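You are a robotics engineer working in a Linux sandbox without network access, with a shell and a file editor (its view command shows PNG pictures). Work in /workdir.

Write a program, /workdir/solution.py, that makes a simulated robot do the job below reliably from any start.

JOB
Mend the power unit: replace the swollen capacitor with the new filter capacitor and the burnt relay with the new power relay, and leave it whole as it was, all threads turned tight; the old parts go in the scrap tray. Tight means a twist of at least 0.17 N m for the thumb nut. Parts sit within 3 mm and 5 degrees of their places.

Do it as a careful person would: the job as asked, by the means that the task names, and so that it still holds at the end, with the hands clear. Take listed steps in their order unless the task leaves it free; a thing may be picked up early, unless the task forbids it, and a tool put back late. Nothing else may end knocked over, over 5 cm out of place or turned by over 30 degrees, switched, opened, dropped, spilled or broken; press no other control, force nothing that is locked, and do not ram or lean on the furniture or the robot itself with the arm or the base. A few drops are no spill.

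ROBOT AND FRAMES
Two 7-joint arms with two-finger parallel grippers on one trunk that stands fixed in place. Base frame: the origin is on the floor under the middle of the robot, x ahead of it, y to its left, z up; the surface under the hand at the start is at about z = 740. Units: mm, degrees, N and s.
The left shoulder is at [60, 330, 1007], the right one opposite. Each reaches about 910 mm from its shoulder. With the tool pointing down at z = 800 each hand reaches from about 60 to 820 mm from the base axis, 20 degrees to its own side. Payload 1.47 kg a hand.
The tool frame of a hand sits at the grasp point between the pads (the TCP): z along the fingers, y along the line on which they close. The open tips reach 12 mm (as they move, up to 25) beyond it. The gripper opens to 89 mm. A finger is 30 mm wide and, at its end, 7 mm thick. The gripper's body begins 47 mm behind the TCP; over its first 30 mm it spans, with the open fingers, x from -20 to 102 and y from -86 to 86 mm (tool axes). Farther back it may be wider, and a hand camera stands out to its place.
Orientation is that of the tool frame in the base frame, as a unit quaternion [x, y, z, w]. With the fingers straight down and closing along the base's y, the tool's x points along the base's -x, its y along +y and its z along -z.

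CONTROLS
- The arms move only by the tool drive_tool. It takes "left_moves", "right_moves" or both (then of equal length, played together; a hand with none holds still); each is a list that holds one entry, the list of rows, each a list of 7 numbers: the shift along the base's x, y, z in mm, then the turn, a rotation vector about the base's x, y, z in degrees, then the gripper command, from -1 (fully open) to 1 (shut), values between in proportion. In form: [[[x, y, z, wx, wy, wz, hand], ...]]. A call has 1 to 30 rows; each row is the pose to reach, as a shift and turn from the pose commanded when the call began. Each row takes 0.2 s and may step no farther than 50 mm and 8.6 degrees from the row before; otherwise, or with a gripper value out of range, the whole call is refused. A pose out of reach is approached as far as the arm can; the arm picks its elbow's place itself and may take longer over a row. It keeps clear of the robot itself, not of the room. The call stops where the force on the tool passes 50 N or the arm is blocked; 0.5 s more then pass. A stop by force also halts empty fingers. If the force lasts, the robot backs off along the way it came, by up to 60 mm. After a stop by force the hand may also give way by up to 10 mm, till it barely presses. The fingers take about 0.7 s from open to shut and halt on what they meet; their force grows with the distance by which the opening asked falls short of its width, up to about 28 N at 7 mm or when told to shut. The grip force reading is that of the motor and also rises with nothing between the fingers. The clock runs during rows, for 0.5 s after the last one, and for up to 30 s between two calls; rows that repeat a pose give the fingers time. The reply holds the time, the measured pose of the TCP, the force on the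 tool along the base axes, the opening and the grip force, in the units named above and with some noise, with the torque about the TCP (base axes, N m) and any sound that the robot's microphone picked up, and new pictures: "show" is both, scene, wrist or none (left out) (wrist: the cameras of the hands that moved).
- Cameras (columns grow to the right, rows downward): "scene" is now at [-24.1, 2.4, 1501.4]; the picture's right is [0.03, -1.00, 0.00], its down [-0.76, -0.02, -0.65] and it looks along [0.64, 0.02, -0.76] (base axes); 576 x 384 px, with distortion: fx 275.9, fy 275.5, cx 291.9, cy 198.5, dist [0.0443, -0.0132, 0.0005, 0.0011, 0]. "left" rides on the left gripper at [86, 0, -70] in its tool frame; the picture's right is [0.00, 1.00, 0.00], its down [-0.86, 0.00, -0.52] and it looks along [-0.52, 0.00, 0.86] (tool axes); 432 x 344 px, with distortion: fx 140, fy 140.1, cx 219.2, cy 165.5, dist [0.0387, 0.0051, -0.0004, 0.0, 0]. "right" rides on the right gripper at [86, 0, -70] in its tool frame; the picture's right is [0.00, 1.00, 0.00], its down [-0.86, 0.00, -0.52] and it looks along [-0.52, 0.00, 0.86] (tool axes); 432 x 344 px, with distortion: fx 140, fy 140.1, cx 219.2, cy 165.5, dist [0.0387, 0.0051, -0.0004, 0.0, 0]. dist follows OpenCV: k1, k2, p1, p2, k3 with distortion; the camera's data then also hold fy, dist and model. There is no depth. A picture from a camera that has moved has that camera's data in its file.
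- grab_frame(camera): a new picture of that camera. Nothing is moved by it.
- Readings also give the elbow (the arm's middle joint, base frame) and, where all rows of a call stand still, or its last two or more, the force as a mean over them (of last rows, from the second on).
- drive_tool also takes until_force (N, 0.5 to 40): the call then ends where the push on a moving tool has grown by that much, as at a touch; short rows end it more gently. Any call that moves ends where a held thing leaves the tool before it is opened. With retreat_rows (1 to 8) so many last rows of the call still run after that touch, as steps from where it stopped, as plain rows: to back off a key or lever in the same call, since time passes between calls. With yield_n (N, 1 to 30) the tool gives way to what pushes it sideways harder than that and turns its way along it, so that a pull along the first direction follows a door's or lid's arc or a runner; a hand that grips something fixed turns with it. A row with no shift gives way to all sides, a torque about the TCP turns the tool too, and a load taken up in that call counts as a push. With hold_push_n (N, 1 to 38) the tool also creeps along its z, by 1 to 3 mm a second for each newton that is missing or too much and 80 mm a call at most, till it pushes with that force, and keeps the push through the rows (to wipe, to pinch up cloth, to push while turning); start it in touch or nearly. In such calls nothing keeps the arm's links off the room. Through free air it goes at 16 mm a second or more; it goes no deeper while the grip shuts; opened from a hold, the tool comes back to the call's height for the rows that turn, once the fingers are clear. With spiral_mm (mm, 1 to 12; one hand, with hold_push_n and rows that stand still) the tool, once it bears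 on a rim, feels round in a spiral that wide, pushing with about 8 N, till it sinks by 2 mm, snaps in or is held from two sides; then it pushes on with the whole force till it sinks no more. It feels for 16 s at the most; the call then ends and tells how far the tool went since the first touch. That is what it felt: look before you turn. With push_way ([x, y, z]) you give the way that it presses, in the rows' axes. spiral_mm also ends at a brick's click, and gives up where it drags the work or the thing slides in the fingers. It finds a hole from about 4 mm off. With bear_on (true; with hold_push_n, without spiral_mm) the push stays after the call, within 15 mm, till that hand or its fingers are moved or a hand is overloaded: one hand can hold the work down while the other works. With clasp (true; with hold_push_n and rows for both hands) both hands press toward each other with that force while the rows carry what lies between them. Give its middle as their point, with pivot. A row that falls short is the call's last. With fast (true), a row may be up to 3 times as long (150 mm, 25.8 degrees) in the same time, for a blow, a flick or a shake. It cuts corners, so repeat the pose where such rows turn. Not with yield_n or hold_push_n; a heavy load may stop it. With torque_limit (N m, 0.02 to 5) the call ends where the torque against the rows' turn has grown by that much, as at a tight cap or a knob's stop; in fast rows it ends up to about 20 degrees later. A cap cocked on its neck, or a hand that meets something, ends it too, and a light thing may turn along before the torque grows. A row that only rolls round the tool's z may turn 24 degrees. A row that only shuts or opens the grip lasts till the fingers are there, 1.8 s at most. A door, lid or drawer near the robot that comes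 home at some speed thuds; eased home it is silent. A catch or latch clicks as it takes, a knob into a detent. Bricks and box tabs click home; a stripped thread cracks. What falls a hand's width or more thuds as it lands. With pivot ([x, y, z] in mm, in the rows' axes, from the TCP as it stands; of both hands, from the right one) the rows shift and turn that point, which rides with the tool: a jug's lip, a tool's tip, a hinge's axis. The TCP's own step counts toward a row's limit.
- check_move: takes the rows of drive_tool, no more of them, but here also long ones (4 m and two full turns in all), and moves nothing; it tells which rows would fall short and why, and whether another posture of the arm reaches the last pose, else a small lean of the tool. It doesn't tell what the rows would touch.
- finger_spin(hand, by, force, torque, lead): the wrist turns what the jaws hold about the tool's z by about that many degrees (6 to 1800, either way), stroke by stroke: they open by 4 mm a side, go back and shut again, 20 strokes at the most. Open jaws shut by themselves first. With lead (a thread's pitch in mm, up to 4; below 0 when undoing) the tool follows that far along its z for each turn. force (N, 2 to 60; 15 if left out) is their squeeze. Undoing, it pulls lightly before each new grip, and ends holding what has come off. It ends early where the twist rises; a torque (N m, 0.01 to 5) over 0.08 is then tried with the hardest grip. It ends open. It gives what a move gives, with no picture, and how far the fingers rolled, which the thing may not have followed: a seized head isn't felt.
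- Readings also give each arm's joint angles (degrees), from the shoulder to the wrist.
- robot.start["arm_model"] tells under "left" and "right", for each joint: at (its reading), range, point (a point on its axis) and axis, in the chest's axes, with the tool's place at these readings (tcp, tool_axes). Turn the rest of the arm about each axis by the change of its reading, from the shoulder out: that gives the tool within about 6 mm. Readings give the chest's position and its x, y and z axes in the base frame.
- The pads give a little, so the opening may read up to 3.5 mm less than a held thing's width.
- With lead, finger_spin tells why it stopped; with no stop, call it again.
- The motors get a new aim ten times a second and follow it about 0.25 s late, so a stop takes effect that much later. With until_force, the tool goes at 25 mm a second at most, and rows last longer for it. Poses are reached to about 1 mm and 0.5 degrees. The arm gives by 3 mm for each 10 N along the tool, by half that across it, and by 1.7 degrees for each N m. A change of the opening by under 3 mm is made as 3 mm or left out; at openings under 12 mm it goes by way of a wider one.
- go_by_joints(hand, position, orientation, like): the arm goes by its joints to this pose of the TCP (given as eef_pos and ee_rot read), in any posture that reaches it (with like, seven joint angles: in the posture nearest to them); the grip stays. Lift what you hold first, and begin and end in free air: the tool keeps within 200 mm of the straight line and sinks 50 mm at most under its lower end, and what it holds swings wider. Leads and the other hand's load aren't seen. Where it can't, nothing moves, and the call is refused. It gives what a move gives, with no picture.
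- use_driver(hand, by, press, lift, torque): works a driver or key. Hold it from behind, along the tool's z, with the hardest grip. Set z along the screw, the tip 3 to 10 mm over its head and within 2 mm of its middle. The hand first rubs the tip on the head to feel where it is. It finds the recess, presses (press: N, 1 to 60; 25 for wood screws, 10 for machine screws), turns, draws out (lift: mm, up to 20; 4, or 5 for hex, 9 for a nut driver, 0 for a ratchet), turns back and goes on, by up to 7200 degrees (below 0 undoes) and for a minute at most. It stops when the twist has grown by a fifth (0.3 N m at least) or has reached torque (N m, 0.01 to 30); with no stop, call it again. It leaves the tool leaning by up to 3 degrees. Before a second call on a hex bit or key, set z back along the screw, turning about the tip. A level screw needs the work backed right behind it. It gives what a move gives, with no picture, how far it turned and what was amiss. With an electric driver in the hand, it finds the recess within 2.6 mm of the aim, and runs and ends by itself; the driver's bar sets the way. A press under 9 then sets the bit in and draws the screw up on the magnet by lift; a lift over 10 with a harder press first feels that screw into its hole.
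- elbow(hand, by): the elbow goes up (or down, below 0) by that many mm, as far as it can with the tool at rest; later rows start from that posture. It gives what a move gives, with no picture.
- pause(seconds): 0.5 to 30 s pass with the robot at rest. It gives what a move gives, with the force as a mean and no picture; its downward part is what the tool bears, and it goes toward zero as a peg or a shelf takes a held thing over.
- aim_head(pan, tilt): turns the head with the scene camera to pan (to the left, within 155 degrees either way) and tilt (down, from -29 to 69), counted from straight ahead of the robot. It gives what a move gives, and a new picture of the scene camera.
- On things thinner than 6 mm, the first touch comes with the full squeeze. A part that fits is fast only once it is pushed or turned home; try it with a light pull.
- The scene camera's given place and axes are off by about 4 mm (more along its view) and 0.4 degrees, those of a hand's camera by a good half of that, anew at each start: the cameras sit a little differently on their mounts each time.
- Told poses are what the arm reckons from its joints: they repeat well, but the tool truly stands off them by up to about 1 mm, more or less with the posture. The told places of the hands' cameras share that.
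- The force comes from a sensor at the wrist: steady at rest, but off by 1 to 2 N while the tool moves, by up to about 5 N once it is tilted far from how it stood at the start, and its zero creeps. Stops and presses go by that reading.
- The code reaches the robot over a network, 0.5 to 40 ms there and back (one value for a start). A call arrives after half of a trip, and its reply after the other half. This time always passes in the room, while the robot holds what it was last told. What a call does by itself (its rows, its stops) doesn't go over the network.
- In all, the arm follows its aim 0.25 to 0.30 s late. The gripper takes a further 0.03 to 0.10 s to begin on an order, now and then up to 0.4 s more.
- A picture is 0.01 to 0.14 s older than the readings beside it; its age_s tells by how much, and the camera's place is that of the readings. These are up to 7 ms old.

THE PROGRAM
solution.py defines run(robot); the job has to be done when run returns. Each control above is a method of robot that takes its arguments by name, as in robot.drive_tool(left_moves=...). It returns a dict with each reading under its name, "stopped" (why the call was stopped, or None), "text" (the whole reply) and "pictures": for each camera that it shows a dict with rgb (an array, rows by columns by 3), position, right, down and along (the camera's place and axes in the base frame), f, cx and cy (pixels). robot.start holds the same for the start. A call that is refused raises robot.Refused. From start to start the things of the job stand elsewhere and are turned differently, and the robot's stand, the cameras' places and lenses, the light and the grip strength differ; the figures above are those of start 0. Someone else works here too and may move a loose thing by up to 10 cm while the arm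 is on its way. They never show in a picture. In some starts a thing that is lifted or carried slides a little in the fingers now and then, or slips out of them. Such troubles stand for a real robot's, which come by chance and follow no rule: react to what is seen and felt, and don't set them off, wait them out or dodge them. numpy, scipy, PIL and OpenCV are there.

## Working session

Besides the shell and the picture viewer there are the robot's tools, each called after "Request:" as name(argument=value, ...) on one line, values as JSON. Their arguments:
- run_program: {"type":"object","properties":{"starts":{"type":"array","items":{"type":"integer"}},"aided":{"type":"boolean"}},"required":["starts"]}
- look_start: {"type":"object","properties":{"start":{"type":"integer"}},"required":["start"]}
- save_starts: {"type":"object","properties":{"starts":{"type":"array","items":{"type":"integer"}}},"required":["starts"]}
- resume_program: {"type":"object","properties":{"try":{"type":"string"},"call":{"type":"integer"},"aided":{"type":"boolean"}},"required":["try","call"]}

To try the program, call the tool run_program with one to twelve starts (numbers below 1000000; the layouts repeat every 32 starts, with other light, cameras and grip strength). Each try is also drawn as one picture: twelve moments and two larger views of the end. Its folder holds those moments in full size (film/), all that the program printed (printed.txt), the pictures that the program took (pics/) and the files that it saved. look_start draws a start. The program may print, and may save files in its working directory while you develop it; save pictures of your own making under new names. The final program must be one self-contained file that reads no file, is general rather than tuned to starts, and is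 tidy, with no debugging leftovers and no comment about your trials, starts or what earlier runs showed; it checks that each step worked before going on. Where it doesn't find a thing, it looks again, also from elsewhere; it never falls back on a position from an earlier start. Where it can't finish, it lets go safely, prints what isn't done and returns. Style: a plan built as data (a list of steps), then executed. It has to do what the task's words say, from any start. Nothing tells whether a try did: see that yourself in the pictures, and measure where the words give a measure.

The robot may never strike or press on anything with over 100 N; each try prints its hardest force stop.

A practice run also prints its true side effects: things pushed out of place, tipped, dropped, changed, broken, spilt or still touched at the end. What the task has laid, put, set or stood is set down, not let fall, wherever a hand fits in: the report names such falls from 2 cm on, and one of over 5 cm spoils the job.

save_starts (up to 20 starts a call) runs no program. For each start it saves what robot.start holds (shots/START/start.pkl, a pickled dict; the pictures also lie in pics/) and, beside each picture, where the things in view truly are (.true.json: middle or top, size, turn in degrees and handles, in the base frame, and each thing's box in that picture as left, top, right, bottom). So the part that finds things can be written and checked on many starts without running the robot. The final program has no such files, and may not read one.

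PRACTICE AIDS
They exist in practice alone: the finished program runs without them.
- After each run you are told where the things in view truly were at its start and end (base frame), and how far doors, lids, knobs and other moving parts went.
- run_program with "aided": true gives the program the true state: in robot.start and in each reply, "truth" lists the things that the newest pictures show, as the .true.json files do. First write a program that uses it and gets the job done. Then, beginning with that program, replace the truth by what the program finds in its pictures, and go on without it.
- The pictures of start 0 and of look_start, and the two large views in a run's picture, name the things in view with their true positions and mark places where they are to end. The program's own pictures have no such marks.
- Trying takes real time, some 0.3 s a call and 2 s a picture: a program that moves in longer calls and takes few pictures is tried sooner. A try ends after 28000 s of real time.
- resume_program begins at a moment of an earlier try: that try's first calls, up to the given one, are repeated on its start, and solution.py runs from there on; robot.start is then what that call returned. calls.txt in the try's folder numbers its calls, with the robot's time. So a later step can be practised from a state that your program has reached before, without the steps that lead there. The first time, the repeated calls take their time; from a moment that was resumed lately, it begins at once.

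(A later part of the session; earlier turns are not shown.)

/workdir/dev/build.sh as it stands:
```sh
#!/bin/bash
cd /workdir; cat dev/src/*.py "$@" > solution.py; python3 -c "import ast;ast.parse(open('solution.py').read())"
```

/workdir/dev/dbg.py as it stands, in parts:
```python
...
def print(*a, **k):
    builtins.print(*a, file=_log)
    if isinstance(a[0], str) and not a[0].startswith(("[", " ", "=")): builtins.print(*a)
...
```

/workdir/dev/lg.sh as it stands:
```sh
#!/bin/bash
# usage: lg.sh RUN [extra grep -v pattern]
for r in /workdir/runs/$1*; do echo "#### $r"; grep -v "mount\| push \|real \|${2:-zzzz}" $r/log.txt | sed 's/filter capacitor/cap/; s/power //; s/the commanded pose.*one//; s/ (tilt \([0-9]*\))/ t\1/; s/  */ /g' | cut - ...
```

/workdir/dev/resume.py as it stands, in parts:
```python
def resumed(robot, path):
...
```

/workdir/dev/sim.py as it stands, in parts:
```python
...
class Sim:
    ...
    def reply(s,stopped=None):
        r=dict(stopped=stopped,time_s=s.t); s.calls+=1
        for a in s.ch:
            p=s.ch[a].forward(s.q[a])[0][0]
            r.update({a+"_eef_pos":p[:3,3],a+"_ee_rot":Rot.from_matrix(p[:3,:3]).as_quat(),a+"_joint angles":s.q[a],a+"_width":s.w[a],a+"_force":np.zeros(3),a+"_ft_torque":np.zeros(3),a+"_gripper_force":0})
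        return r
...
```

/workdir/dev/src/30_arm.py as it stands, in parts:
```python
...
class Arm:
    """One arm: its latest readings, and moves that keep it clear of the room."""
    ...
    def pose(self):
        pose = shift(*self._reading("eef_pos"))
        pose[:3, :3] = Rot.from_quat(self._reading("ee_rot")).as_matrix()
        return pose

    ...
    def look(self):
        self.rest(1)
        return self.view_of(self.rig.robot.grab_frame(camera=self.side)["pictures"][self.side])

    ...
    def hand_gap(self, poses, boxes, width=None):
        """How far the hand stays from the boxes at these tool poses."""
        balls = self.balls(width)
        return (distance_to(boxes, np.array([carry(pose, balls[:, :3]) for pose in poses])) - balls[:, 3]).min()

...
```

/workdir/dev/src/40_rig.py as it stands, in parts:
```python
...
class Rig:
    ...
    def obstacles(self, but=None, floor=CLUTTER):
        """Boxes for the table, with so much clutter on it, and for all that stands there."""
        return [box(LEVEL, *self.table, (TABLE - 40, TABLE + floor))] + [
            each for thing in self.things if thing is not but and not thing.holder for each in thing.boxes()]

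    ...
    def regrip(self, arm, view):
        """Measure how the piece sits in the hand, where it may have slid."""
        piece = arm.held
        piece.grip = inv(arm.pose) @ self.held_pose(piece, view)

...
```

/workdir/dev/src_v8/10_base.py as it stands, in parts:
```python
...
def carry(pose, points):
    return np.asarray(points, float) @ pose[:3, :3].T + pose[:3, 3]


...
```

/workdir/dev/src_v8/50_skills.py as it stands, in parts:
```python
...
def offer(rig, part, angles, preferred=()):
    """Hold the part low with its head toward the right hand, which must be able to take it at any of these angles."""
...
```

```bash
cd /workdir; dev/lg.sh 043_start225 | sed -n 1,140p | cut -c1-170
```

```text
#### /workdir/runs/043_start225
== find the unit, the tray and the new parts [0 0s]
[10 13s] v2 spot unit at [663.8 130.6 784.7] yaw -90.5 tilt 0 ERR [-1.2 0.6 -0.3] yaw -0.5 t0 [0.94, 0.43, 0.36] 0.3s
[10 13s] v2 spot scrap tray at [687.7 -85.4 751.5] yaw 174.0 tilt 0 ERR [-2.3 1.6 0.5] yaw 180.0 t0 [1.5, 1.49, 0.78] 0.2s
[10 13s] v2 spot poster at [851.9 131.4 751.2] yaw -96.4 tilt 0 [1.5, 1.07, 0.8] 0.7s
[10 13s] v2 spot cap at [529.7 140.9 754.3] yaw -58.6 tilt 90 ERR [-0.3 -0.1 -0.7] yaw -1.6 t90 [1.15, 1.1, 0.97] 1.4s
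[10 13s] v2 spot relay at [679. 272.8 753.6] yaw -25.7 tilt 90 ERR [ 6. -3.2 0.6] yaw 179.3 t90 [1.31, 1.3, 1.3] 1.1s
== take the thumb nut off [10 13s]
[17 27s] v3 spot unit at [664.4 130. 784.8] yaw -90.3 tilt 0 ERR [-0.6 -0. -0.2] yaw -0.3 t0 [1.35, 1.35, 1.35] 0.4s
[22 33s] shut left 22.4 grip 27.3 [-0.1 -1.4 0.2]
 room [40.0, -340.0]
[42 127s] finger_spin {'fingers rolled': -670.0, 'strokes': 4} it has come off its thread and is still held z 861.5 w 21.6
 carried in 2 calls: least x over edge 70, top 32
 feel set_down short 16.7
== take the guard off [50 143s]
[55 150s] v4 spot unit at [664.3 130.1 784.7] yaw -90.2 tilt 0 ERR [-0.7 0.1 -0.3] yaw -0.2 t0 [1.21, 1.18, 1.14] 0.5s
[60 157s] shut left 56.0 grip 27.8 [-0.2 -0.4 0.5]
 feel set_down short 16.1
== pull the swollen capacitor [67 173s]
[79 190s] v5 spot unit at [666.3 127.9 785.3] yaw -90.1 tilt 0 ERR [ 1.3 -2.1 0.3] yaw -0.1 t0 [1.53, 1.53, 1.52] 0.5s
[84 197s] shut right 30.0 grip 27.9 [0.1 2.2 1.2]
[86 200s] drive_tool {'heard': 'pop'} None z 838.9 w 30.0
== put the swollen capacitor in the scrap tray [86 200s]
[89 206s] v6 held swollen capacitor moved [-0.7 0. 0.8] [-0. -0.7 0. ] ERR [0.3 1.1 1.1] yaw 0.1 t1
[89 206s] v6 spot scrap tray at [689.3 -87.6 751. ] yaw 174.3 tilt 0 ERR [-0.7 -0.6 0. ] yaw -179.7 t0 [1.51, 1.48, 1.48] 0.3s
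 feel set_down short 15.1
[99 217s] v7 spot scrap tray at [689.5 -89.1 750.9] yaw 174.6 tilt 0 ERR [-0.5 -2.1 -0.1] yaw -179.4 t0 [1.7, 1.7, 1.68] 0.3s
 tray 0 119 True
== plug in the cap [99 217s]
[109 234s] v8 spot cap at [525.1 147.6 754.4] yaw 123.4 tilt 90 ERR [-4.9 6.6 -0.6] yaw -179.6 t90 [1.39, 1.39, 1.35] 1.0s
 traced at [525.2 147.9 754.2] yaw 123.3 tilt 91 ERR [-4.8 6.9 -0.8] yaw -179.7 t90
[115 245s] v9 spot cap at [528.4 141.7 755.4] yaw -57.7 tilt 90 ERR [-1.6 0.7 0.4] yaw -0.7 t90 [1.29, 1.29, 1.24] 1.2s
 traced at [528.7 141.6 755.2] yaw -57.7 tilt 91 ERR [-1.3 0.6 0.2] yaw -0.7 t90
[119 252s] v10 spot cap at [529.2 140.4 754.8] yaw -57.1 tilt 91 ERR [-0.8 -0.6 -0.2] yaw -0.1 t90 [1.6, 1.6, 1.6] 1.1s
 traced at [529. 140.7 754.3] yaw -57.6 tilt 92 ERR [-1. -0.3 -0.7] yaw -0.6 t90
[123 259s] shut left 29.5 grip 27.9 [-0.5 -0.3 -0.1]
[126 261s] v11 held cap moved [-0.4 -0. 0. ] [ 0. -0.8 0. ] ERR [-0.8 1.1 0.9] yaw -100.8 t90
 pick left ('use', array([ -1.9, -1.1, 122.4]))
 carried in 2 calls: least x over edge 120, top 100
[131 274s] v12 held cap moved [-0.4 0. -0.2] [-0. -1.5 0. ] ERR [ -9.4 -1.1 -19. ] yaw 159.7 t150
 key False 0.0
[138 282s] v13 held cap moved [ 0.1 -0. -0.6] [-0. -0.8 0. ] ERR [ -9.5 -1. -19.1] yaw 159.7 t150
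 key False 0.0
[141 287s] v14 held cap moved [-0.5 0.6 0. ] [-0. -0.6 -0. ] ERR [-10.1 -0.5 -18.5] yaw 159.7 t150
 key False 0.0
[145 293s] v15 held cap moved [-0. 0.9 -0.6] [ 0. -1.7 -0. ] ERR [ -9.7 -0.1 -19. ] yaw 159.7 t150
 key False 0.0
[148 297s] v16 held cap moved [-0.8 0.6 0.4] [ 0. -0.2 -0. ] ERR [-10.5 -0.4 -18.1] yaw 159.7 t150
 key False 0.0
[151 300s] v17 held cap moved [-0.2 0.5 -0.3] [ 0. -1.2 0. ] ERR [-10. -0.5 -18.7] yaw 159.7 t150
 key True -156.2
[157 307s] v18 held cap moved [ 2.7 0.2 -3.5] [-0. -2.2 -0.1] ERR [ -7. -0.9 -21.9] yaw 159.8 t150
[161 312s] shut right 0.0 grip 22.9 [ 0.3 -6.1 0.2]
plug in the cap: the right hand missed the filter capacitor
[173 330s] v19 held cap moved [-6.2 0. 8.2] [-0. -2. -0.1] ERR [-15.9 -0.7 -10.2] yaw 160.3 t147
 key False -0.0
[178 336s] v20 held cap moved [ 0.1 0.1 -0.1] [-0. -0.1 0. ] ERR [-15.8 -0.6 -10.3] yaw 160.3 t147
 key False -0.0
[182 341s] v21 held cap moved [-0.6 0.2 0.8] [0. 0.6 0. ] ERR [-16.5 -0.6 -9.5] yaw 160.3 t147
 key False -0.0
[186 347s] v22 held cap moved [ 0.3 0.1 -0.3] [-0. 0. -0.] ERR [-15.6 -0.7 -10.5] yaw 160.3 t147
 key False -0.0
[191 355s] v23 held cap moved [-0.8 0.2 0.9] [ 0. 0.7 -0. ] ERR [-16.7 -0.6 -9.4] yaw 160.3 t147
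 key False -0.0
[197 365s] v24 held cap moved [0. 0.1 0. ] [-0. 0.2 -0. ] ERR [-15.9 -0.6 -10.2] yaw 160.3 t147
 key False -0.0
[200 369s] v25 held cap moved [0.1 0.2 0. ] [ 0. 0.2 -0. ] ERR [-15.8 -0.6 -10.2] yaw 160.3 t147
 key False -0.0
[204 375s] v26 held cap moved [-1.5 0.3 1.6] [-0. 0.9 0. ] ERR [-17.3 -0.5 -8.7] yaw 161.2 t147
 key False -0.0
[211 384s] v27 held cap moved [ 0.3 0.1 -0.4] [ 0. -0.1 0. ] ERR [-15.6 -0.6 -10.6] yaw 161.3 t147
 key False -0.0
[214 387s] v28 held cap moved [-0.4 0.2 0.4] [ 0. 0.2 -0. ] ERR [-16.3 -0.6 -9.8] yaw 161.3 t147
 key False -0.0
[220 395s] v29 held cap moved [-0. 0.4 -0.8] [ 0. -0.2 0. ] ERR [-15.2 0.3 -10.8] yaw 161.3 t147
 key False -0.0
plug in the cap: the filter capacitor's key mark can't be made out
Can't plug in the cap: there is no free spot for the filter capacitor.
clearing the left hand: there is no free spot for the cap
clearing the left hand: there is no free spot for the cap
 feel let_go_safely short 48.0
Not done: plug in the cap; pull the burnt relay; put the burnt relay in the scrap tray; plug in the relay; put the guard back; screw the thumb nut tight; take the hands c
```

```bash
cd /workdir; cat dev/show.py; python3 dev/show.py 043_start225 11 12 13 17 18 19; sed -n 120,135p runs/043_start225/calls.txt | cut -c1-260
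```

```text
# usage: show.py run n[:size] ...   draws saved views with the fits made in them
from vis import *
SH={'power_u':UNIT,'scrap_t':TRAY,'poster':POSTER,'thumb_n':NUT,'guard':GUARD,'swollen':OLD_CAPACITOR,'burnt_r':OLD_RELAY,'filter_':CAPACITOR,'power_r':RELAY}
def rundir(r): return glob.glob(f'/workdir/runs/{r}*')[0]
def load(r,n):
    d=pickle.load(open(f'{rundir(r)}/v{n:03d}.pkl','rb')); return View(d['pic'],d['tool'],d['w'],d['mount']).without_hand(),d
if __name__=='__main__':
    ims=[]; r=None
    for a in sys.argv[1:]:
        if '_' in a: r=a; continue
        p=a.split(':'); n=int(p[0]); v,d=load(r,n)
        items=[(SH[f.split('/')[-1][5:-4]],pickle.load(open(f,'rb'))[1]) for f in sorted(glob.glob(f'{rundir(r)}/f{n:03d}_*'))]
        items=[i for i in items if i[1] is not None]; items.sort(key=lambda i:len(i[0].edges) if i[0] is not UNIT else 1e5)
        if len(p)>1:
            size=int(p[1]); c=(float(p[2]),float(p[3])) if len(p)>2 else None if items else (216,180)
            ims.append(draw(v,items,size,400/size,centre=c,text=f'{r} {n}'))
        else: ims.append(draw(v,items,(432,344),1.25,centre=(216,172),text=f'{r} {n}'))
    sheet(ims,3 if any(':' not in a and '_' not in a for a in sys.argv[1:]) else 4)
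120 254.3 s drive_tool
121 257.1 s drive_tool
122 258.2 s drive_tool
123 259.1 s drive_tool
124 260.3 s drive_tool
125 261.0 s drive_tool
126 261.0 s grab_frame
127 270.1 s drive_tool
128 272.5 s drive_tool
129 273.7 s drive_tool
130 274.4 s drive_tool
131 274.4 s grab_frame
132 276.2 s go_by_joints
133 277.6 s go_by_joints
134 278.9 s go_by_joints
135 280.1 s go_by_joints
```

View /workdir/v/m.png

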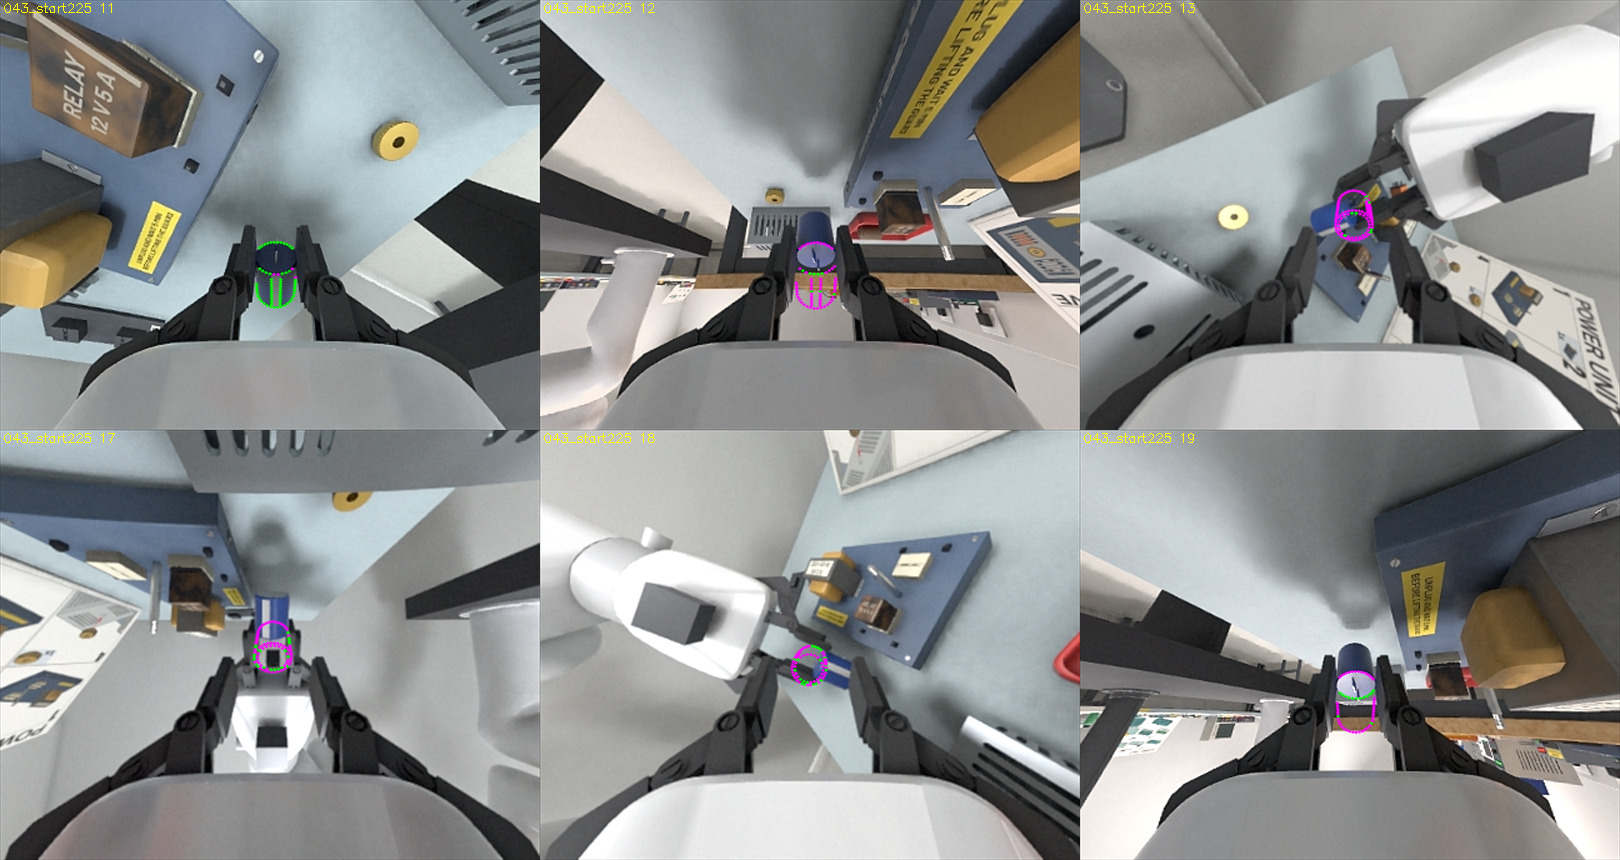

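```bash
cd /workdir/dev; cat fake.py vis.py resume.py x5.py; cat hb5.py | head -50
```

```text
from show import *
class FR:
    class Refused(Exception): pass
def rig_at(r,n,s):
    v,d=load(r,n); R=FR(); R.start=dict(start(s%32)); g=Rig(R); g.table=d['table']
    for t in g.things:
        pose,fitted,holder=d['state'][t.name]; t.seen=pose; t.fitted=fitted
        if holder: a=getattr(g,holder); t.holder=a; a.held=t; t.grip=inv(d['tool'] if holder==d['side'] else d['other'])@pose
    if 'reply' in d: g.reply=d['reply']; g.left.aim=g.left.pose; g.right.aim=g.right.pose
    for a in (g.left,g.right): a.mounts=[(d['mount'],1)]*6
    return g,v,d
def why(arm,*poses,width=None):
    f=arm.chain.postures(poses[0],arm.joints); way=[p for a,b in zip(poses,poses[1:]) for p in poses_between(a,b,25,10)]
    P=arm.chain.follow(f,[poses[0]]+way); room=arm.rig.room(); hand=arm.balls(width)
    for q in P[::4]:
        m,r=arm.chain.balls(q,hand); r=r+arm.LINK_MARGIN*(np.arange(len(r))<10); G=np.array([(distance_to([b],m)-r).min(0) for b in room]); k=np.unravel_index(G.argmin(),G.shape)
        print(np.round(q[-1]),'play %.0f gap %.0f box %d ball %d'%(arm.chain.play(q).min(),G.min(),k[0],k[1]))
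def restore(g,st):
    g.table=st['table']; g.scrap=st['scrap']; g.taken=[Box(*b) for b in st['taken']]
    for t in g.things:
        t.seen,t.fitted,h,t.grip=st['things'][t.name]
        if h: t.holder=getattr(g,h); t.holder.held=t
    for a in(g.left,g.right): a.aim,a.command,a.mounts=st['arms'][a.side]
def rig_from(r,name):
    st=pickle.load(open(f'{rundir(r)}/{name}.pkl','rb')); s=int(rundir(r).split('start')[-1]); R=FR(); R.start=dict(start(s%32)); g=Rig(R); g.reply=st['reply']; restore(g,st)
    g.overview=[load(r,n)[0] for n in st['overview']]; return g
# dev helpers: load the program's source and draw fits
import sys,glob,pickle,numpy as np,cv2
sys.path.insert(0,'/workdir/dev')
from truth import *
for f in sorted(glob.glob('/workdir/dev/src/*.py')): exec(compile(open(f).read(),f,'exec'))
np.set_printoptions(precision=2,suppress=True,linewidth=200)
def tool_of(st,side):
    T=shift(*st[side+'_eef_pos']); T[:3,:3]=Rot.from_quat(st[side+'_ee_rot']).as_matrix(); return T
def start_view(s,side,mount=None):
    st=start(s); return View(st['pictures'][side],tool_of(st,side),st[side+'_width'],NOMINAL_MOUNT if mount is None else mount)
def draw(view,items,size=70,sc=5,centre=None,text='',gamma=0.8,mask=False,image=None):
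    """items: (shape,pose[,colour])"""
    c=view.pixels(carry(items[0][1],items[0][0].middle)) if centre is None else np.array(centre,float)
    w,h=(size,size) if np.isscalar(size) else size
    o=np.round(c-[w/2,h/2])
    M=np.array([[sc,0,-o[0]*sc+(sc-1)/2],[0,sc,-o[1]*sc+(sc-1)/2]])
    src=view.rgb if image is None else image
    if mask: src=src*(0.6+0.4*view.clear[...,None])+0.25*(1-view.clear[...,None])*[0,1,0]
    im=cv2.warpAffine((np.clip(src*0.8,0,1)**gamma*255).astype('u1'),M,(int(w*sc),int(h*sc)),flags=cv2.INTER_CUBIC)
    for it in items:
        shape,pose=it[:2]; col=it[2] if len(it)>2 else (0,255,0)
        pts,ac,off,tr=edge_offsets(shape,pose,view,1.5)
        if not len(pts): continue
        for p,a,d,t in zip(view.pixels(carry(pose,pts)),ac,off,tr):
            q=M@[*p,1]; cv2.circle(im,(int(q[0]*16),int(q[1]*16)),14,col if abs(d)<0.75 and t>0.4 else (255,0,255),-1,cv2.LINE_AA,4)
    cv2.putText(im,text,(3,12),0,0.42,(255,255,0)); return im
def sheet(ims,cols,out='/workdir/v/m.png'):
    h=max(i.shape[0] for i in ims); w=max(i.shape[1] for i in ims)
    W=np.zeros((h*((len(ims)+cols-1)//cols),w*cols,3),'u1')
    for k,i in enumerate(ims): W[k//cols*h:k//cols*h+i.shape[0],k%cols*w:k%cols*w+i.shape[1]]=i
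    cv2.imwrite(out,W[...,::-1])
M0={'left':NOMINAL_MOUNT@shift(-1.7,0.25,-0.45),'right':NOMINAL_MOUNT@shift(-0.63,-2.0,0.11)}
def told(p):
    T=shift(*p['position']); T[:3,:3]=np.array([p['right'],p['down'],p['along']]).T; return T
def old_view(name,side='right',w=89):
    d=pickle.load(open(f'/workdir/runs/{name}.pkl','rb'))
    tool=d['tool'] if 'tool' in d else shift(*({'right':(0.1,1.5,0.2),'left':(-.8,-.5,.2)}[side]))@told(d['pic'])@inv(NOMINAL_MOUNT)
    return View(d['pic'],tool,d.get('w',w),M0[side])
def orth(v,U,z,xr,yr,res,step=10):
    xs=np.arange(xr[1],xr[0],-res); ys=np.arange(yr[1],yr[0],-res)
    X=carry(U,np.stack(np.broadcast_arrays(xs[:,None],ys[None,:],z),-1))
    im=(np.clip(v.read(v.rgb,v.pixels(X),cv2.INTER_CUBIC)*0.8,0,1)**0.8*255).astype('u1')
    for x in np.arange(np.ceil(xr[0]/step)*step,xr[1],step):
        r=int(round((xr[1]-x)/res)); cv2.putText(im,f'{x:.0f}',(0,r+4),0,0.35,(255,0,0))
        for y in np.arange(np.ceil(yr[0]/step)*step,yr[1],step): cv2.circle(im,(int(round((yr[1]-y)/res)),r),1,(0,255,0),-1)
    for y in np.arange(np.ceil(yr[0]/step)*step,yr[1],2*step): cv2.putText(im,f'{y:.0f}',(int(round((yr[1]-y)/res))-8,10),0,0.35,(255,0,0))
    return im

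def lying(x,y,z,az):
    return flat(x,y,z,az)@turn(y=-90)@turn(z=90)
def true_part(T,name):
    t=T[name]; h=12 if 'cap' in name else 9
    return lying(*t['centre'],t['yaw'])@shift(z=-h)
import os
def mounts():
    if not os.path.exists('/workdir/dev/mounts.pkl'):
        pickle.dump({(s,c):find_mount(start(s)['pictures'][c],start(s)[c+'_width'])[0] for s in range(32) for c in('left','right')},open('/workdir/dev/mounts.pkl','wb'))
    return pickle.load(open('/workdir/dev/mounts.pkl','rb'))

def resumed(robot, path):
    st = pickle.load(open("/workdir/runs/" + path, "rb"))
    if "full" in st: st = st["full"]
    _D.update(start=st["start"], calls=st["calls"], n=st["n"])
    class Stub: start = st["start"]
    g = Rig(Stub); g.robot, g.reply = robot, st["reply"]
    g.table = st['table']; g.scrap = st['scrap']; g.taken = [Box(*b) for b in st['taken']]
    for t in g.things:
        t.seen, t.fitted, h, t.grip = st['things'][t.name]
        t.__dict__.update(st.get("more", {}).get(t.name, dict(purpose="use")))
        if h: t.holder = getattr(g, h); t.holder.held = t
    for a in (g.left, g.right): a.aim, a.command, a.mounts = st['arms'][a.side]
    for raw in st["overview"] or []:
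        v = View(*raw).without_hand(); v.raw = raw; g.overview.append(v)
    return g
def truth(rig, name, what=""):
    t = [t for t in rig.reply.get("truth", []) if t["name"] == name]
    print("   T", _t(rig), what, t and (t[0]["centre"], t[0]["yaw"], t[0]["tilt"]), "L", rig.left.force, rig.left.width, "R", rig.right.force, rig.right.width)
def go_on(robot, path, first, last=None):
    g = resumed(robot, path)
    global Rig
    PLAN_ALL = list(PLAN)
    for step in PLAN_ALL[first:last]:
        try: carry_out(g, step)
        except Failed as trouble:
            print(f"Can't {step.what}: {trouble}."); break
def roll_of(rig, part, what=""):
    t = [t for t in rig.reply.get("truth", []) if t["name"] == part.name]
    if not t: return print("   no truth", what)
    t = t[0]; P = part.pose; rs = np.arange(-40, 40, .2); h = np.array([heading(-(P @ turn(z=r))[:3, 1]) for r in rs]); k = np.abs(wrap(h - t["yaw"])).argmin()
    print("   R", _t(rig), what, "roll %.1f" % rs[k], "tilt %.1f/%d" % (np.degrees(np.arccos(np.clip(P[2, 2], -1, 1))), t["tilt"]), (t["centre"] - carry(P, (0, 0, (part.length - part.pins) / 2))) @ P[:3, :3], "g", P[2, :3], "w", part.holder.width)

def _run(robot):
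    rig = resumed(robot, "037_start235/trouble062.pkl")
    for arm in (rig.right, rig.left): withdraw(arm)
    for k in (2, 9):
        try: carry_out(rig, PLAN[k])
        except Failed as t: print("Can't", t); break
from hb import *
import multiprocessing as mp
class R0: start=dict(start(0))
def cases():
    out=[];cnt={}
    for d in sorted(glob.glob('/workdir/runs/0*')):
        r=os.path.basename(d)
        for f in sorted(glob.glob(d+'/v[0-9][0-9][0-9].pkl')):
            x=pickle.load(open(f,'rb'))
            if 'state' not in x or 'mount' not in x: continue
            for name,tn in(('guard','vented guard'),('thumb nut','thumb nut'),('swollen capacitor',)*2,('burnt relay',)*2):
                pose,fit,h=x['state'][name]
                if h==x['side'] and tn in x['truth']: out.append((r,int(f[-7:-4]),name,tn))
    return out
def one(a):
    r,n,name,tn=a; v,d=load(r,n); g=Rig(R0); p=g.pieces[name]; ax=d['tool']; P=d['state'][name][0]; cen=(0,0,(p.length-p.pins)/2); t=d['truth'][tn]
    off=(np.array(t['centre'])-carry(P,cen))@ax[:3,:3]; off[1]=0; ref=shift(*ax[:3,:3]@off)@P; out=[]
    for x,z,k in [(0,0,0),(3,0,0),(-4,5,0),(5,4,0),(0,0,7)]:
        piv=shift(z=10); Q=trace(p.shape,ax@shift(x,0,z)@piv@turn(y=k)@inv(piv)@inv(ax)@ref,[v],(5,.4,5,.6,7,.6),ax)
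        out.append(np.r_[((carry(Q,cen)-carry(ref,cen))@ax[:3,:3])[[0,2]],(rotvec(Q@inv(ref))@ax[:3,:3])[1]])
        if len(out)==1: im=draw(v,[(p.shape,Q)],(200 if name=='guard' else 64),200/(200 if name=='guard' else 64),text=f'{r[:3]} {n}')
    print(r,n,name[-5:],'off',off[[0,2]].round(1),'t',t['tilt'],' | '.join('%.1f %.1f %.0f'%tuple(o) for o in out)); return im
if __name__=='__main__':
    C=cases(); C.sort(key=lambda a:a[2]); sheet([one(a) for a in C],8)
```

```bash
cd /workdir/dev; cat sim.py; cat simall.sh; cat rec.py recall.sh
```

```text
"""Offline kinematic sim: vision = truth, contacts stubbed. usage: sim.py starts [drop chance] [seed] [v]"""
import os; os.environ["OMP_NUM_THREADS"]=os.environ["OPENBLAS_NUM_THREADS"]="1"
import sys, glob, pickle, json, time, traceback
exec(compile("".join(open(f).read() for f in sorted(glob.glob('/workdir/dev/src/*.py'))), "sol", "exec"))
open('/tmp/sol_sim.py','w').write("".join(open(f).read() for f in sorted(glob.glob('/workdir/dev/src/*.py'))))
np.set_printoptions(precision=0, suppress=True, linewidth=200)
LAY=pickle.load(open('/workdir/dev/layouts.pkl','rb'))
V=False
class Dummy:
    def __init__(s,sim,tool): s.sim,s.tool=sim,tool
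    def shows(s,name,pts):
        pts=np.array(pts,float); pts[...,2]=TABLE+3
        return np.where(distance_to(s.sim.holder,pts)>3,1.0,-1.0)
class Sim:
    class Refused(Exception): pass
    def __init__(s,n,chance,seed):
        s.start=pickle.load(open(f'/workdir/shots/{n}/start.pkl','rb')); s.n=n; s.chance=chance; s.rnd=np.random.default_rng([n,seed])
        s.ch={a:Chain(s.start,a) for a in("left","right")}; s.q={a:np.array(s.start[a+"_joint angles"]) for a in s.ch}; s.w={a:88.7 for a in s.ch}
        s.t=0; s.calls=0; s.events=[]; s.hits={}; s.carry=[]; s.where=""
        T={t['name']:t for f in glob.glob(f'/workdir/shots/{n}/pics/*.true.json') for t in json.load(open(f))['things']}
        h=T.get('spares holder'); s.holder=[box(flat(*h['centre'][:2],yaw=h['yaw']),(-36,36),(-62,62),(0,5))] if h else []
        if n==25: LAY[n,'poster']=flat(832,-30,yaw=6)
        if n==10: LAY[n,'poster']=flat(850,60)
        for k,nm,z,h in (('cap','filter capacitor',755,14),('relay','power relay',753,11)):
            t=T[nm]; yaw=t['yaw']
            if k=='cap' and abs(wrap(heading(-LAY[n,k][:3,2])-yaw))>40: yaw=heading(-LAY[n,k][:3,2])
            LAY[n,k]=flat(*t['centre'][:2],z,yaw)@turn(y=-90)@shift(z=-h)
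        u=T['power unit']['centre'] if 'power unit' in T else LAY[n,'unit'][:3,3]; tr=T.get('scrap tray')
        s.world={"power unit":flat(*u[:2]),"scrap tray":flat(*tr['centre'][:2],yaw=tr['yaw']) if tr else LAY[n,'tray'],"poster":LAY[n,'poster'],"filter capacitor":LAY[n,'cap'],"power relay":LAY[n,'relay']}
        s.intray=set(); s.counted=set(); s.lost=set()
        for a in s.ch:
            p=shift(*s.start[a+"_eef_pos"]); p[:3,:3]=Rot.from_quat(s.start[a+"_ee_rot"]).as_matrix()
            s.q[a]=s.ch[a].follow(s.q[a],[p]*3)[0,-1]
    def reply(s,stopped=None):
        r=dict(stopped=stopped,time_s=s.t); s.calls+=1
        for a in s.ch:
            p=s.ch[a].forward(s.q[a])[0][0]
            r.update({a+"_eef_pos":p[:3,3],a+"_ee_rot":Rot.from_matrix(p[:3,:3]).as_quat(),a+"_joint angles":s.q[a],a+"_width":s.w[a],a+"_force":np.zeros(3),a+"_ft_torque":np.zeros(3),a+"_gripper_force":0})
        return r
    def true(s,t): return t.pose if t.holder or t.fitted else s.world.get(t.name)
    def passed(s,a,path):
        arm=getattr(s.rig,a); g=s.rig
        if not g.table: return
        hand=arm.balls(); m,r=arm.chain.balls(path,hand)
        B={"table":[box(LEVEL,*g.table,(600,TABLE))],"room":g.room()[1:],"holder":s.holder}
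        for t in g.things:
            p=s.true(t)
            if p is not None and not t.holder and t.name not in s.intray|s.lost: B[t.name]=[Box(p@b,h) for b,h in t.bounds]
        fr=sys._getframe(); names=[]
        while fr: names.append(fr.f_code.co_name); fr=fr.f_back
        if "travel" in names or "withdraw" in names:
            for k,b in B.items():
                gap=(distance_to(b,m)-r).min()
                if gap<1: key=(s.where,a,k,"travel" if "travel" in names else "withdraw"); s.hits[key]=min(s.hits.get(key,9),round(gap))
        if arm.held and len(path)>1:
            tools=arm.chain.forward(path)[0]; mid=(tools@arm.held.grip@arm.held.bounds[0].pose)[:,:3,3]
            d=np.linalg.norm(np.diff(mid,axis=0),axis=1)
            s.carry+=[(arm.held.name,x,p[2]-TABLE,g.inland(p)) for x,p in zip(d,mid[1:])]
            if "travel" in names and s.rnd.random()<s.chance*d.sum()/300 and not s.dropped.get(a):
                s.drop(a,arm.held,mid[s.rnd.choice(len(d),p=d/d.sum())+1])
    dropped={}
    def drop(s,a,piece,mid):
        g=s.rig; high=max(mid[2]-TABLE-piece.width/2,3); s.w[a]=0
        others=[Box(s.true(t)@b,h) for t in g.things if t is not piece and not t.holder and s.true(t) is not None and t.name not in s.intray|s.lost for b,h in t.bounds]
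        way=turn(z=s.rnd.uniform(0,360))[:3,0]*high*(0.3 if piece.name=="guard" else 0.9)*s.rnd.exponential()
        rest=piece.rests[s.rnd.choice(len(piece.rests),p=[.15,.2,.65] if piece.pins else [.45,.35,.2] if piece.is_round else [.7,.05,.15,.1])]
        if piece.pins and abs(rest[2,2])<.5: rest=rest@turn(z=s.rnd.uniform(0,360) if piece.is_round else 90*s.rnd.integers(4))
        pose=turn(z=s.rnd.uniform(0,360))@rest; pose=shift(*-carry(pose,piece.bounds[0].pose[:3,3])[:2])@pose
        pts=np.array(list(itertools.product(*[np.linspace(-h,h,5) for h in piece.bounds[0].half])))
        if piece.is_round: pts[:,:2]*=np.minimum(1,piece.width/2/np.maximum(np.linalg.norm(pts[:,:2],axis=1,keepdims=True),1e-6))
        pts=carry(pose@piece.bounds[0].pose,pts)
        def free(xy): return distance_to(others,pts+(*xy,TABLE)).min()>0
        xy=mid[:2].copy()
        while not free(xy): xy+=unit_vector(xy-g.unit.middle[:2]+s.rnd.normal(size=2))*2
        for _ in range(int(np.linalg.norm(way)/2)):
            if free(xy+2*unit_vector(way[:2])): xy+=2*unit_vector(way[:2])
        s.world[piece.name]=shift(*xy,TABLE)@pose
        if g.inland(xy)<0: s.lost.add(piece.name)
        s.events.append(f"DROP {piece.name} h{high:.0f} -> rel {xy-g.unit.middle[:2]} up {rest[2,:3]}"+" FLOOR"*(piece.name in s.lost))
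        if V: print("   ",s.events[-1])
    def drive_tool(s,left_moves=None,right_moves=None,**o):
        a="left" if left_moves else "right"; rows=np.array((left_moves or right_moves)[0]); arm=getattr(s.rig,a); aim=arm.aim; poses=[]
        st=np.diff(np.vstack([np.zeros(7),rows]),axis=0)
        assert len(rows)<=30 and np.linalg.norm(st[:,:3],axis=1).max()<50, "row too long"
        for r in rows:
            p=turn(*r[3:6])@aim; p[:3,3]=aim[:3,3]+r[:3]; poses.append(p)
        for p,q in zip([aim]+poses,poses): assert np.linalg.norm(rotvec(q@inv(p)))<8.6,"turn too long"
        path=s.ch[a].follow(s.q[a],[x for p,q in zip([aim]+poses,poses) for x in poses_between(p,q,12,4)])[0]; s.t+=0.2*len(rows)+0.5
        if s.ch[a].play(path).min()<=0:
            s.events.append(f"REACH {s.where} {a}"); return s.reply("out of reach")
        s.passed(a,np.vstack([s.q[a],path])); s.q[a]=path[-1]; w=(1-rows[-1,6])*OPEN/2
        if w<1:
            if s.w[a]>1 or not arm.held:
                tip=carry(poses[-1],(0,0,12)); w=0
                for t in s.rig.pieces.values():
                    p=s.true(t)
                    if p is not None and t.name not in s.intray|s.lost and (t is arm.held or (not arm.held and distance_to([Box(p@t.bounds[0].pose,t.bounds[0].half)],tip)<16 and not(t.fitted and t.name=="guard" and s.rig.pieces["thumb nut"].fitted) and not (t.pins and t.fitted and s.rig.pieces["guard"].fitted))): w=t.width
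            else: w=0
        s.w[a]=w
        return s.reply()
    def go_by_joints(s,hand,position,orientation,like):
        p=shift(*position); p[:3,:3]=Rot.from_quat(orientation).as_matrix()
        q=s.ch[hand].follow(np.array(like),[p]*3)[0,-1]
        if s.ch[hand].play(q)<=0: raise s.Refused()
        s.t+=1+np.abs(q-s.q[hand]).max()/40; s.passed(hand,np.linspace(s.q[hand],q,6)); s.q[hand]=q; return s.reply()
    def finger_spin(s,hand,**o): s.t+=60; return s.reply("come off twist")
def _look(a): a.rig.robot.t+=1; a.rig.robot.calls+=2; a.rig.robot.looks+=1; return Dummy(a.rig.robot,a.pose)
Arm.look=_look
def _spot(g,t,views,near=None):
    s=g.robot
    if t.pose is not None: t.recalled=t.pose
    t.seen=None if t.name in s.intray|s.lost else s.world.get(t.name)
    return t.seen is not None
Rig.spot=_spot; trace=lambda shape,pose,*a,**k:pose; Rig.refine_by_sockets=lambda g,v:None
def read_key(g,part,views):
    if len(views)==1 and (not part.is_round or g.robot.rnd.random()<.6): return False
    part.grip=part.grip@turn(z=g.robot.rnd.uniform(0,360) if part.is_round else 90*g.robot.rnd.integers(4)); return True
_open=Arm.open
def _open2(a,*x):
    p=a.held; _open(a,*x); s=a.rig.robot
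    if p:
        s.world[p.name]=p.seen
        if p.pins and not p.is_new and distance_to([box(s.world["scrap tray"],(-65,65),(-50,50),(0,60))],p.middle)<0: s.intray.add(p.name)
Arm.open=_open2
def _feel(a,goal,force=4,step=5):
    n=sys._getframe(1).f_code.co_name; left={"set_down":16,"drag_clear":10}.get(n,0)
    a._check(a.move(raised(goal,left),step=step)); return left
Arm.feel=_feel
_dc=drag_clear
def drag_clear(g,piece):
    s=g.robot; s.events.append("drag "+piece.name); mv=Arm.move
    if V: print("   drag from",piece.middle-g.unit.middle)
    def mv2(a,*goals,**o):
        if "hold_push_n" in o: s.world[piece.name]=shift(*(goals[-1]-a.aim)[:2,3]*.8)@s.world[piece.name]
        return mv(a,*goals,**o)
    Arm.move=mv2
    try: _dc(g,piece)
    finally: Arm.move=mv
def tray_has_gained(g,arm):
    s=g.robot
    if not g.inspect(arm,g.tray,150): raise Slipped("the scrap tray is out of reach")
    new=s.intray-s.counted; s.counted|=new
    for n in new: g.scrap=np.vstack([g.scrap,carry(inv(g.tray.pose),s.world[n][:3,3])+grid((-14,15),(-14,15),0,3).reshape(-1,3)])
    return bool(new)
def plug(g,part):
    se=Seating(g,part); a=part.holder
    w=20 if part.is_round else 7
    for o in((0,0,-w),(0,0,w),(0,0,0)): a.go(se.tool(8,o))
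    a.go(se.tool(0)); se.let_go()
def cover(g,guard):
    se=Seating(g,guard); guard.holder.go(se.tool(0)); se.let_go()
def thread_on_stud(se,step): se.arm.go(se.tool(5))
def tighten(arm,nut): arm.open(nut.width+16)
_la=lay_aside
def lay_aside(g,arm,*a,**k):
    p=arm.held; _la(g,arm,*a,**k)
    if V or not k: g.robot.events.append(f"laid {p.name[:9]}:{p.purpose} {p.middle[:2]-g.unit.middle[:2]}")
_op=offer
def offer(g,part,*a,**k):
    t=g.left.aim; _op(g,part,*a,**k)
    if t is not g.left.aim: g.robot.events.append(f"offer{'' if not k else '2'} {part.middle-g.on_table(0,0)}")
_co=carry_out
def carry_out(g,step):
    s=g.robot; s.where=step.what[:22]; t=time.process_time()
    try: _co(g,step)
    finally:
        if V: print("==",step.what,s.calls,"%.0fs cpu %.1f"%(s.t,time.process_time()-t))
_init=Rig.__init__
def _init2(g,robot): robot.rig=g; _init(g,robot)
Rig.__init__=_init2
_rt=Arm._route
def _rt2(a,*x):
    r=_rt(a,*x)
    if r and a.held: a.rig.robot.events.append(f"HIGHROUTE {a.rig.robot.where} {a.side}")
    return r
Arm._route=_rt2
def one(n,chance=0,seed=0):
    s=Sim(n,chance,seed); s.looks=0; t=time.process_time()
    print(f"--- start {n} seed {seed}")
    try: run(s)
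    except Exception: print(traceback.format_exc()[-900:])
    C=np.array([c[1:] for c in s.carry]+[(.1,50,100)]); risk=C[:,0]@np.exp(-C[:,2]/np.maximum(C[:,1]-12,3)/1.0)/300 if len(C) else 0
    print(f"   calls {s.calls} looks {s.looks} t {s.t:.0f} cpu {time.process_time()-t:.0f} carried {C[:,0].sum():.0f} mean h {C[:,0]@C[:,1]/C[:,0].sum():.0f} max h {C[:,1].max():.0f} least inland {C[:,2].min():.0f} risk {risk:.2f}")
    print("  ","; ".join(s.events)); 
    if s.hits: print("   HITS",s.hits)
    return s
if __name__=="__main__":
    V="v" in sys.argv; args=[a for a in sys.argv[1:] if a!="v"]
    for n in eval(args[0]): one(n,*(eval(a) for a in args[1:])); sys.stdout.flush()
#!/bin/bash
# usage: simall.sh "listA" "listB" [chance seed]
cd /workdir; timeout 570 python3 dev/sim.py "$1" $3 $4 > /tmp/s1.txt 2>&1 & timeout 570 python3 dev/sim.py "$2" $3 $4 > /tmp/s2.txt 2>&1; wait
cat /tmp/s1.txt /tmp/s2.txt | grep -v "is mended" | uniq | sed "s/('find the unit, the tra', 'left', 'room', 'travel'): -\?[0-9]//; s/  */ /g" | grep -v "HITS {}" | tr '\n' ' ' | sed 's/--- /\n/g' | cut -c1-${W:-420}
"""One forced drop per run. usage: rec.py layouts steps seeds [v]"""
import sys,io,contextlib
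src=open('/workdir/dev/sim.py').read().split('if __name__')[0]
src=src.replace('if "travel" in names and s.rnd.random()<s.chance*d.sum()/300 and not s.dropped.get(a):\n                s.drop(a,arm.held,mid[s.rnd.choice(len(d),p=d/d.sum())+1])',
 'if "travel" in names:\n                s.gone+=d.sum()\n                if s.at is not None and s.gone>s.at: k=min(np.searchsorted(s.gone-d.sum()+np.cumsum(d),s.at),len(d)-1); s.at=None; s.drop(a,arm.held,mid[k+1])')
exec(src)
Sim.at=None; Sim.gone=0
def nominal(n):
    s=Sim(n,0,0); s.looks=0; s.start={k:v for k,v in s.start.items()}; g=Rig(s); out=[]
    for st in PLAN[:-1]:
        s.gone=0; c=copy.deepcopy(g,{id(s.start):s.start,**{id(x):x for x in (CAPACITOR,RELAY,UNIT,NUT,GUARD,TRAY,POSTER,OLD_RELAY,OLD_CAPACITOR)}}); carry_out(g,st); out.append((c,s.gone))
    return out
def trial(states,n,k,seed):
    c,length=states[k]; g=copy.deepcopy(c,{id(c.robot.start):c.robot.start}); s=g.robot; s.rnd=np.random.default_rng([n,k,seed]); s.gone=0; s.at=length*s.rnd.uniform(); s.events=[]; s.hits={}; c0=s.calls; t=time.process_time()
    buf=io.StringIO(); res="ok"
    with contextlib.redirect_stdout(sys.stdout if V else buf):
        try:
            for st in PLAN[k:] if k<3 else PLAN[k:k+1]: carry_out(g,st)
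        except Failed as e: res=f"FAIL {e}"
        except Exception: res="FAIL "+traceback.format_exc()[-600:]
    if s.lost: res="floor"
    msgs=[l.partition(": ")[2] for l in buf.getvalue().splitlines() if "slipped out" not in l]
    ev=[f"{e}x{m}" if m>1 else e for e,m in((e,len(list(x))) for e,x in itertools.groupby(e for e in s.events if not e.startswith("offer")))]
    print(f"{n} {k} {seed} {res} | {s.calls-c0} calls {time.process_time()-t:.0f}s | {'; '.join(ev)[:260]} | {'; '.join(dict.fromkeys(msgs))[:160]}",s.hits or "",flush=True)
    return g
if __name__=="__main__":
    V="v" in sys.argv; v=V
    for n in eval(sys.argv[1]):
        V=False; states=nominal(n); V=v
        for k in eval(sys.argv[2]):
            for seed in eval(sys.argv[3]): trial(states,n,k,seed)
#!/bin/bash
cd /workdir; timeout 570 python3 dev/rec.py "$1" "$3" "$4" > /tmp/r1.txt 2>&1 & timeout 570 python3 dev/rec.py "$2" "$3" "$4" > /tmp/r2.txt 2>&1; wait
cat /tmp/r1.txt /tmp/r2.txt | sed 's/filter capacitor/cap/g; s/filter ca/cap/g; s/swollen capacitor/oldcap/g; s/  */ /g' > /tmp/r.txt; cut -d' ' -f4 /tmp/r.txt | sort | uniq -c | tr '\n' ' '; echo; grep "FAIL\|{" /tmp/r.txt | cut -c1-${W:-300}
```

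```bash
cd /workdir; cat > dev/x7.py <<'E'

def _run(robot):
    rig = resumed(robot, "043_start225/v011.pkl"); part = rig.pieces["filter capacitor"]; arm = rig.left
    rig.regrip(arm, arm.look())
    mv = Arm.move
    def slow(s, *goals, **k):
        if len(goals) < 3: return mv(s, *goals, **k)
        for i in range(0, len(goals), 3):
            r = mv(s, *goals[i:i + 3], show="wrist", **k)
            t = [t for t in rig.reply["truth"] if t["name"] == part.name]
            c = carry(part.pose, (0, 0, 14))
            builtins.print(i, r, "gap %.0f" % s.hand_gap([s.pose], rig.obstacles(floor=0)), c, t and ((t[0]["centre"] - c) @ s.pose[:3, :3], t[0]["tilt"]), "%.0f" % np.degrees(np.arccos(part.pose[2, 2])), s.width, s.force)
    Arm.move = slow
    offer(rig, part, (0, 90, 180, 270))
E
dev/build.sh dev/dbg.py dev/resume.py dev/x7.py
```

```text
(no output)
```

Request:
resume_program(try="043_start225", call=126, aided=true)

```text
start 225: the program ran to its end; ended at 279 s after 14 calls; force stops 0; side effects: psu capacitor is still touched; picture: runs/044_start225/film.png
truly, at the start (base frame, mm): vented guard middle [665.0, 82.0, 795.0], turned -90.0 degrees; filter capacitor middle [530.0, 141.0, 755.0], turned -57.0 degrees; power relay middle [673.0, 276.0, 753.0], turned 155.0 degrees; thumb nut middle [665.0, 82.0, 829.0], turned -90.0 degrees; burnt relay middle [634.0, 82.0, 788.0], turned -90.0 degrees; psu scrap top [690.0, -87.0, 744.0], turned -6.0 degrees; spares holder middle [631.0, 371.0, 747.0], turned -82.0 degrees; scrap tray middle [690.0, -87.0, 751.0], turned -6.0 degrees; power unit middle [665.0, 130.0, 785.0], turned -90.0 degrees; microfibre cloth middle [623.0, -462.0, 853.0], its own corners [[530.0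, -365.0, 853.0], [524.0, -550.0, 853.0], [710.0, -557.0, 853.0], [716.0, -372.0, 853.0]], 100% lying open
truly, at the end (base frame, mm): vented guard middle [526.0, -45.0, 768.0], turned -90.0 degrees; filter capacitor middle [561.0, 82.0, 816.0], turned -68.0 degrees; power relay middle [673.0, 276.0, 753.0], turned 155.0 degrees; thumb nut middle [511.0, 30.0, 746.0], turned -133.0 degrees; swollen capacitor middle [664.0, -83.0, 759.0], turned -95.0 degrees; burnt relay middle [632.0, 81.0, 788.0], turned -91.0 degrees; psu scrap top [690.0, -87.0, 744.0], turned -6.0 degrees; power unit middle [664.0, 129.0, 785.0], turned -91.0 degrees; scrap tray middle [690.0, -87.0, 751.0], turned -6.0 degrees; spares holder middle [631.0, 371.0, 747.0], turned -82.0 degrees; microfibre cloth middle [623.0, -462.0, 853.0], its own corners [[530.0, -365.0, 853.0], [524.0, -550.0, 853.0], [710.0, -557.0, 853.0], [716.0, -372.0, 853.0]], 100% lying open; leaflet middle [945.0, 121.0, 873.0], turned -95.0 degrees
0 None gap 21 [541.5 147.1 777.6] (array([ 0.9, -1.2, -0.3]), 90) 91 29.5 [-0.3 -0.4 -0.2]
3 None gap 18 [544.1 143.5 782.9] (array([ 1. , -0.2, -1.1]), 89) 90 29.5 [-0.4 -0.2 -0.7]
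6 None gap 15 [549.6 136.5 790. ] (array([ 1.4, -0.1, -1.1]), 85) 86 29.5 [-0.1 -0.3 -0.4]
9 None gap 12 [563.  135.5 797.4] (array([ 1. ,  0.4, -0.7]), 81) 82 29.5 [ 0.  -0.5 -0.1]
12 None gap 14 [582.5 137.4 804.3] (array([ 1.3, -0.2, -1.1]), 75) 76 29.5 [-0.2 -0.5 -0.2]
15 None gap 18 [586.4 131.  819.2] (array([ 9.5,  0.5, 19.9]), 153) 71 30.0 [ 0.1 -0.8 -0.5]
18 None gap 15 [589.2 124.1 828.7] (array([ 9.5,  0.7, 19. ]), 149) 65 30.0 [-0.3 -0.5 -0.2]
21 None gap 14 [592.7 118.2 828.6] (array([ 9.3,  0.4, 19.9]), 145) 60 30.0 [ 0.2 -0.5 -0.4]
24 None gap 15 [595.3 110.3 823.3] (array([ 9.2,  0.9, 19.6]), 142) 56 30.0 [ 0.6 -0.4  0.1]
27 None gap 15 [594.3 103.7 827.9] (array([ 8.8,  0.7, 19.3]), 141) 55 30.0 [ 0.2 -0.5 -0.4]
30 None gap 42 [559.6  85.8 837.2] (array([ 8.9,  0.4, 19.6]), 141) 55 30.0 [ 0.  -0.3 -0.7]
```

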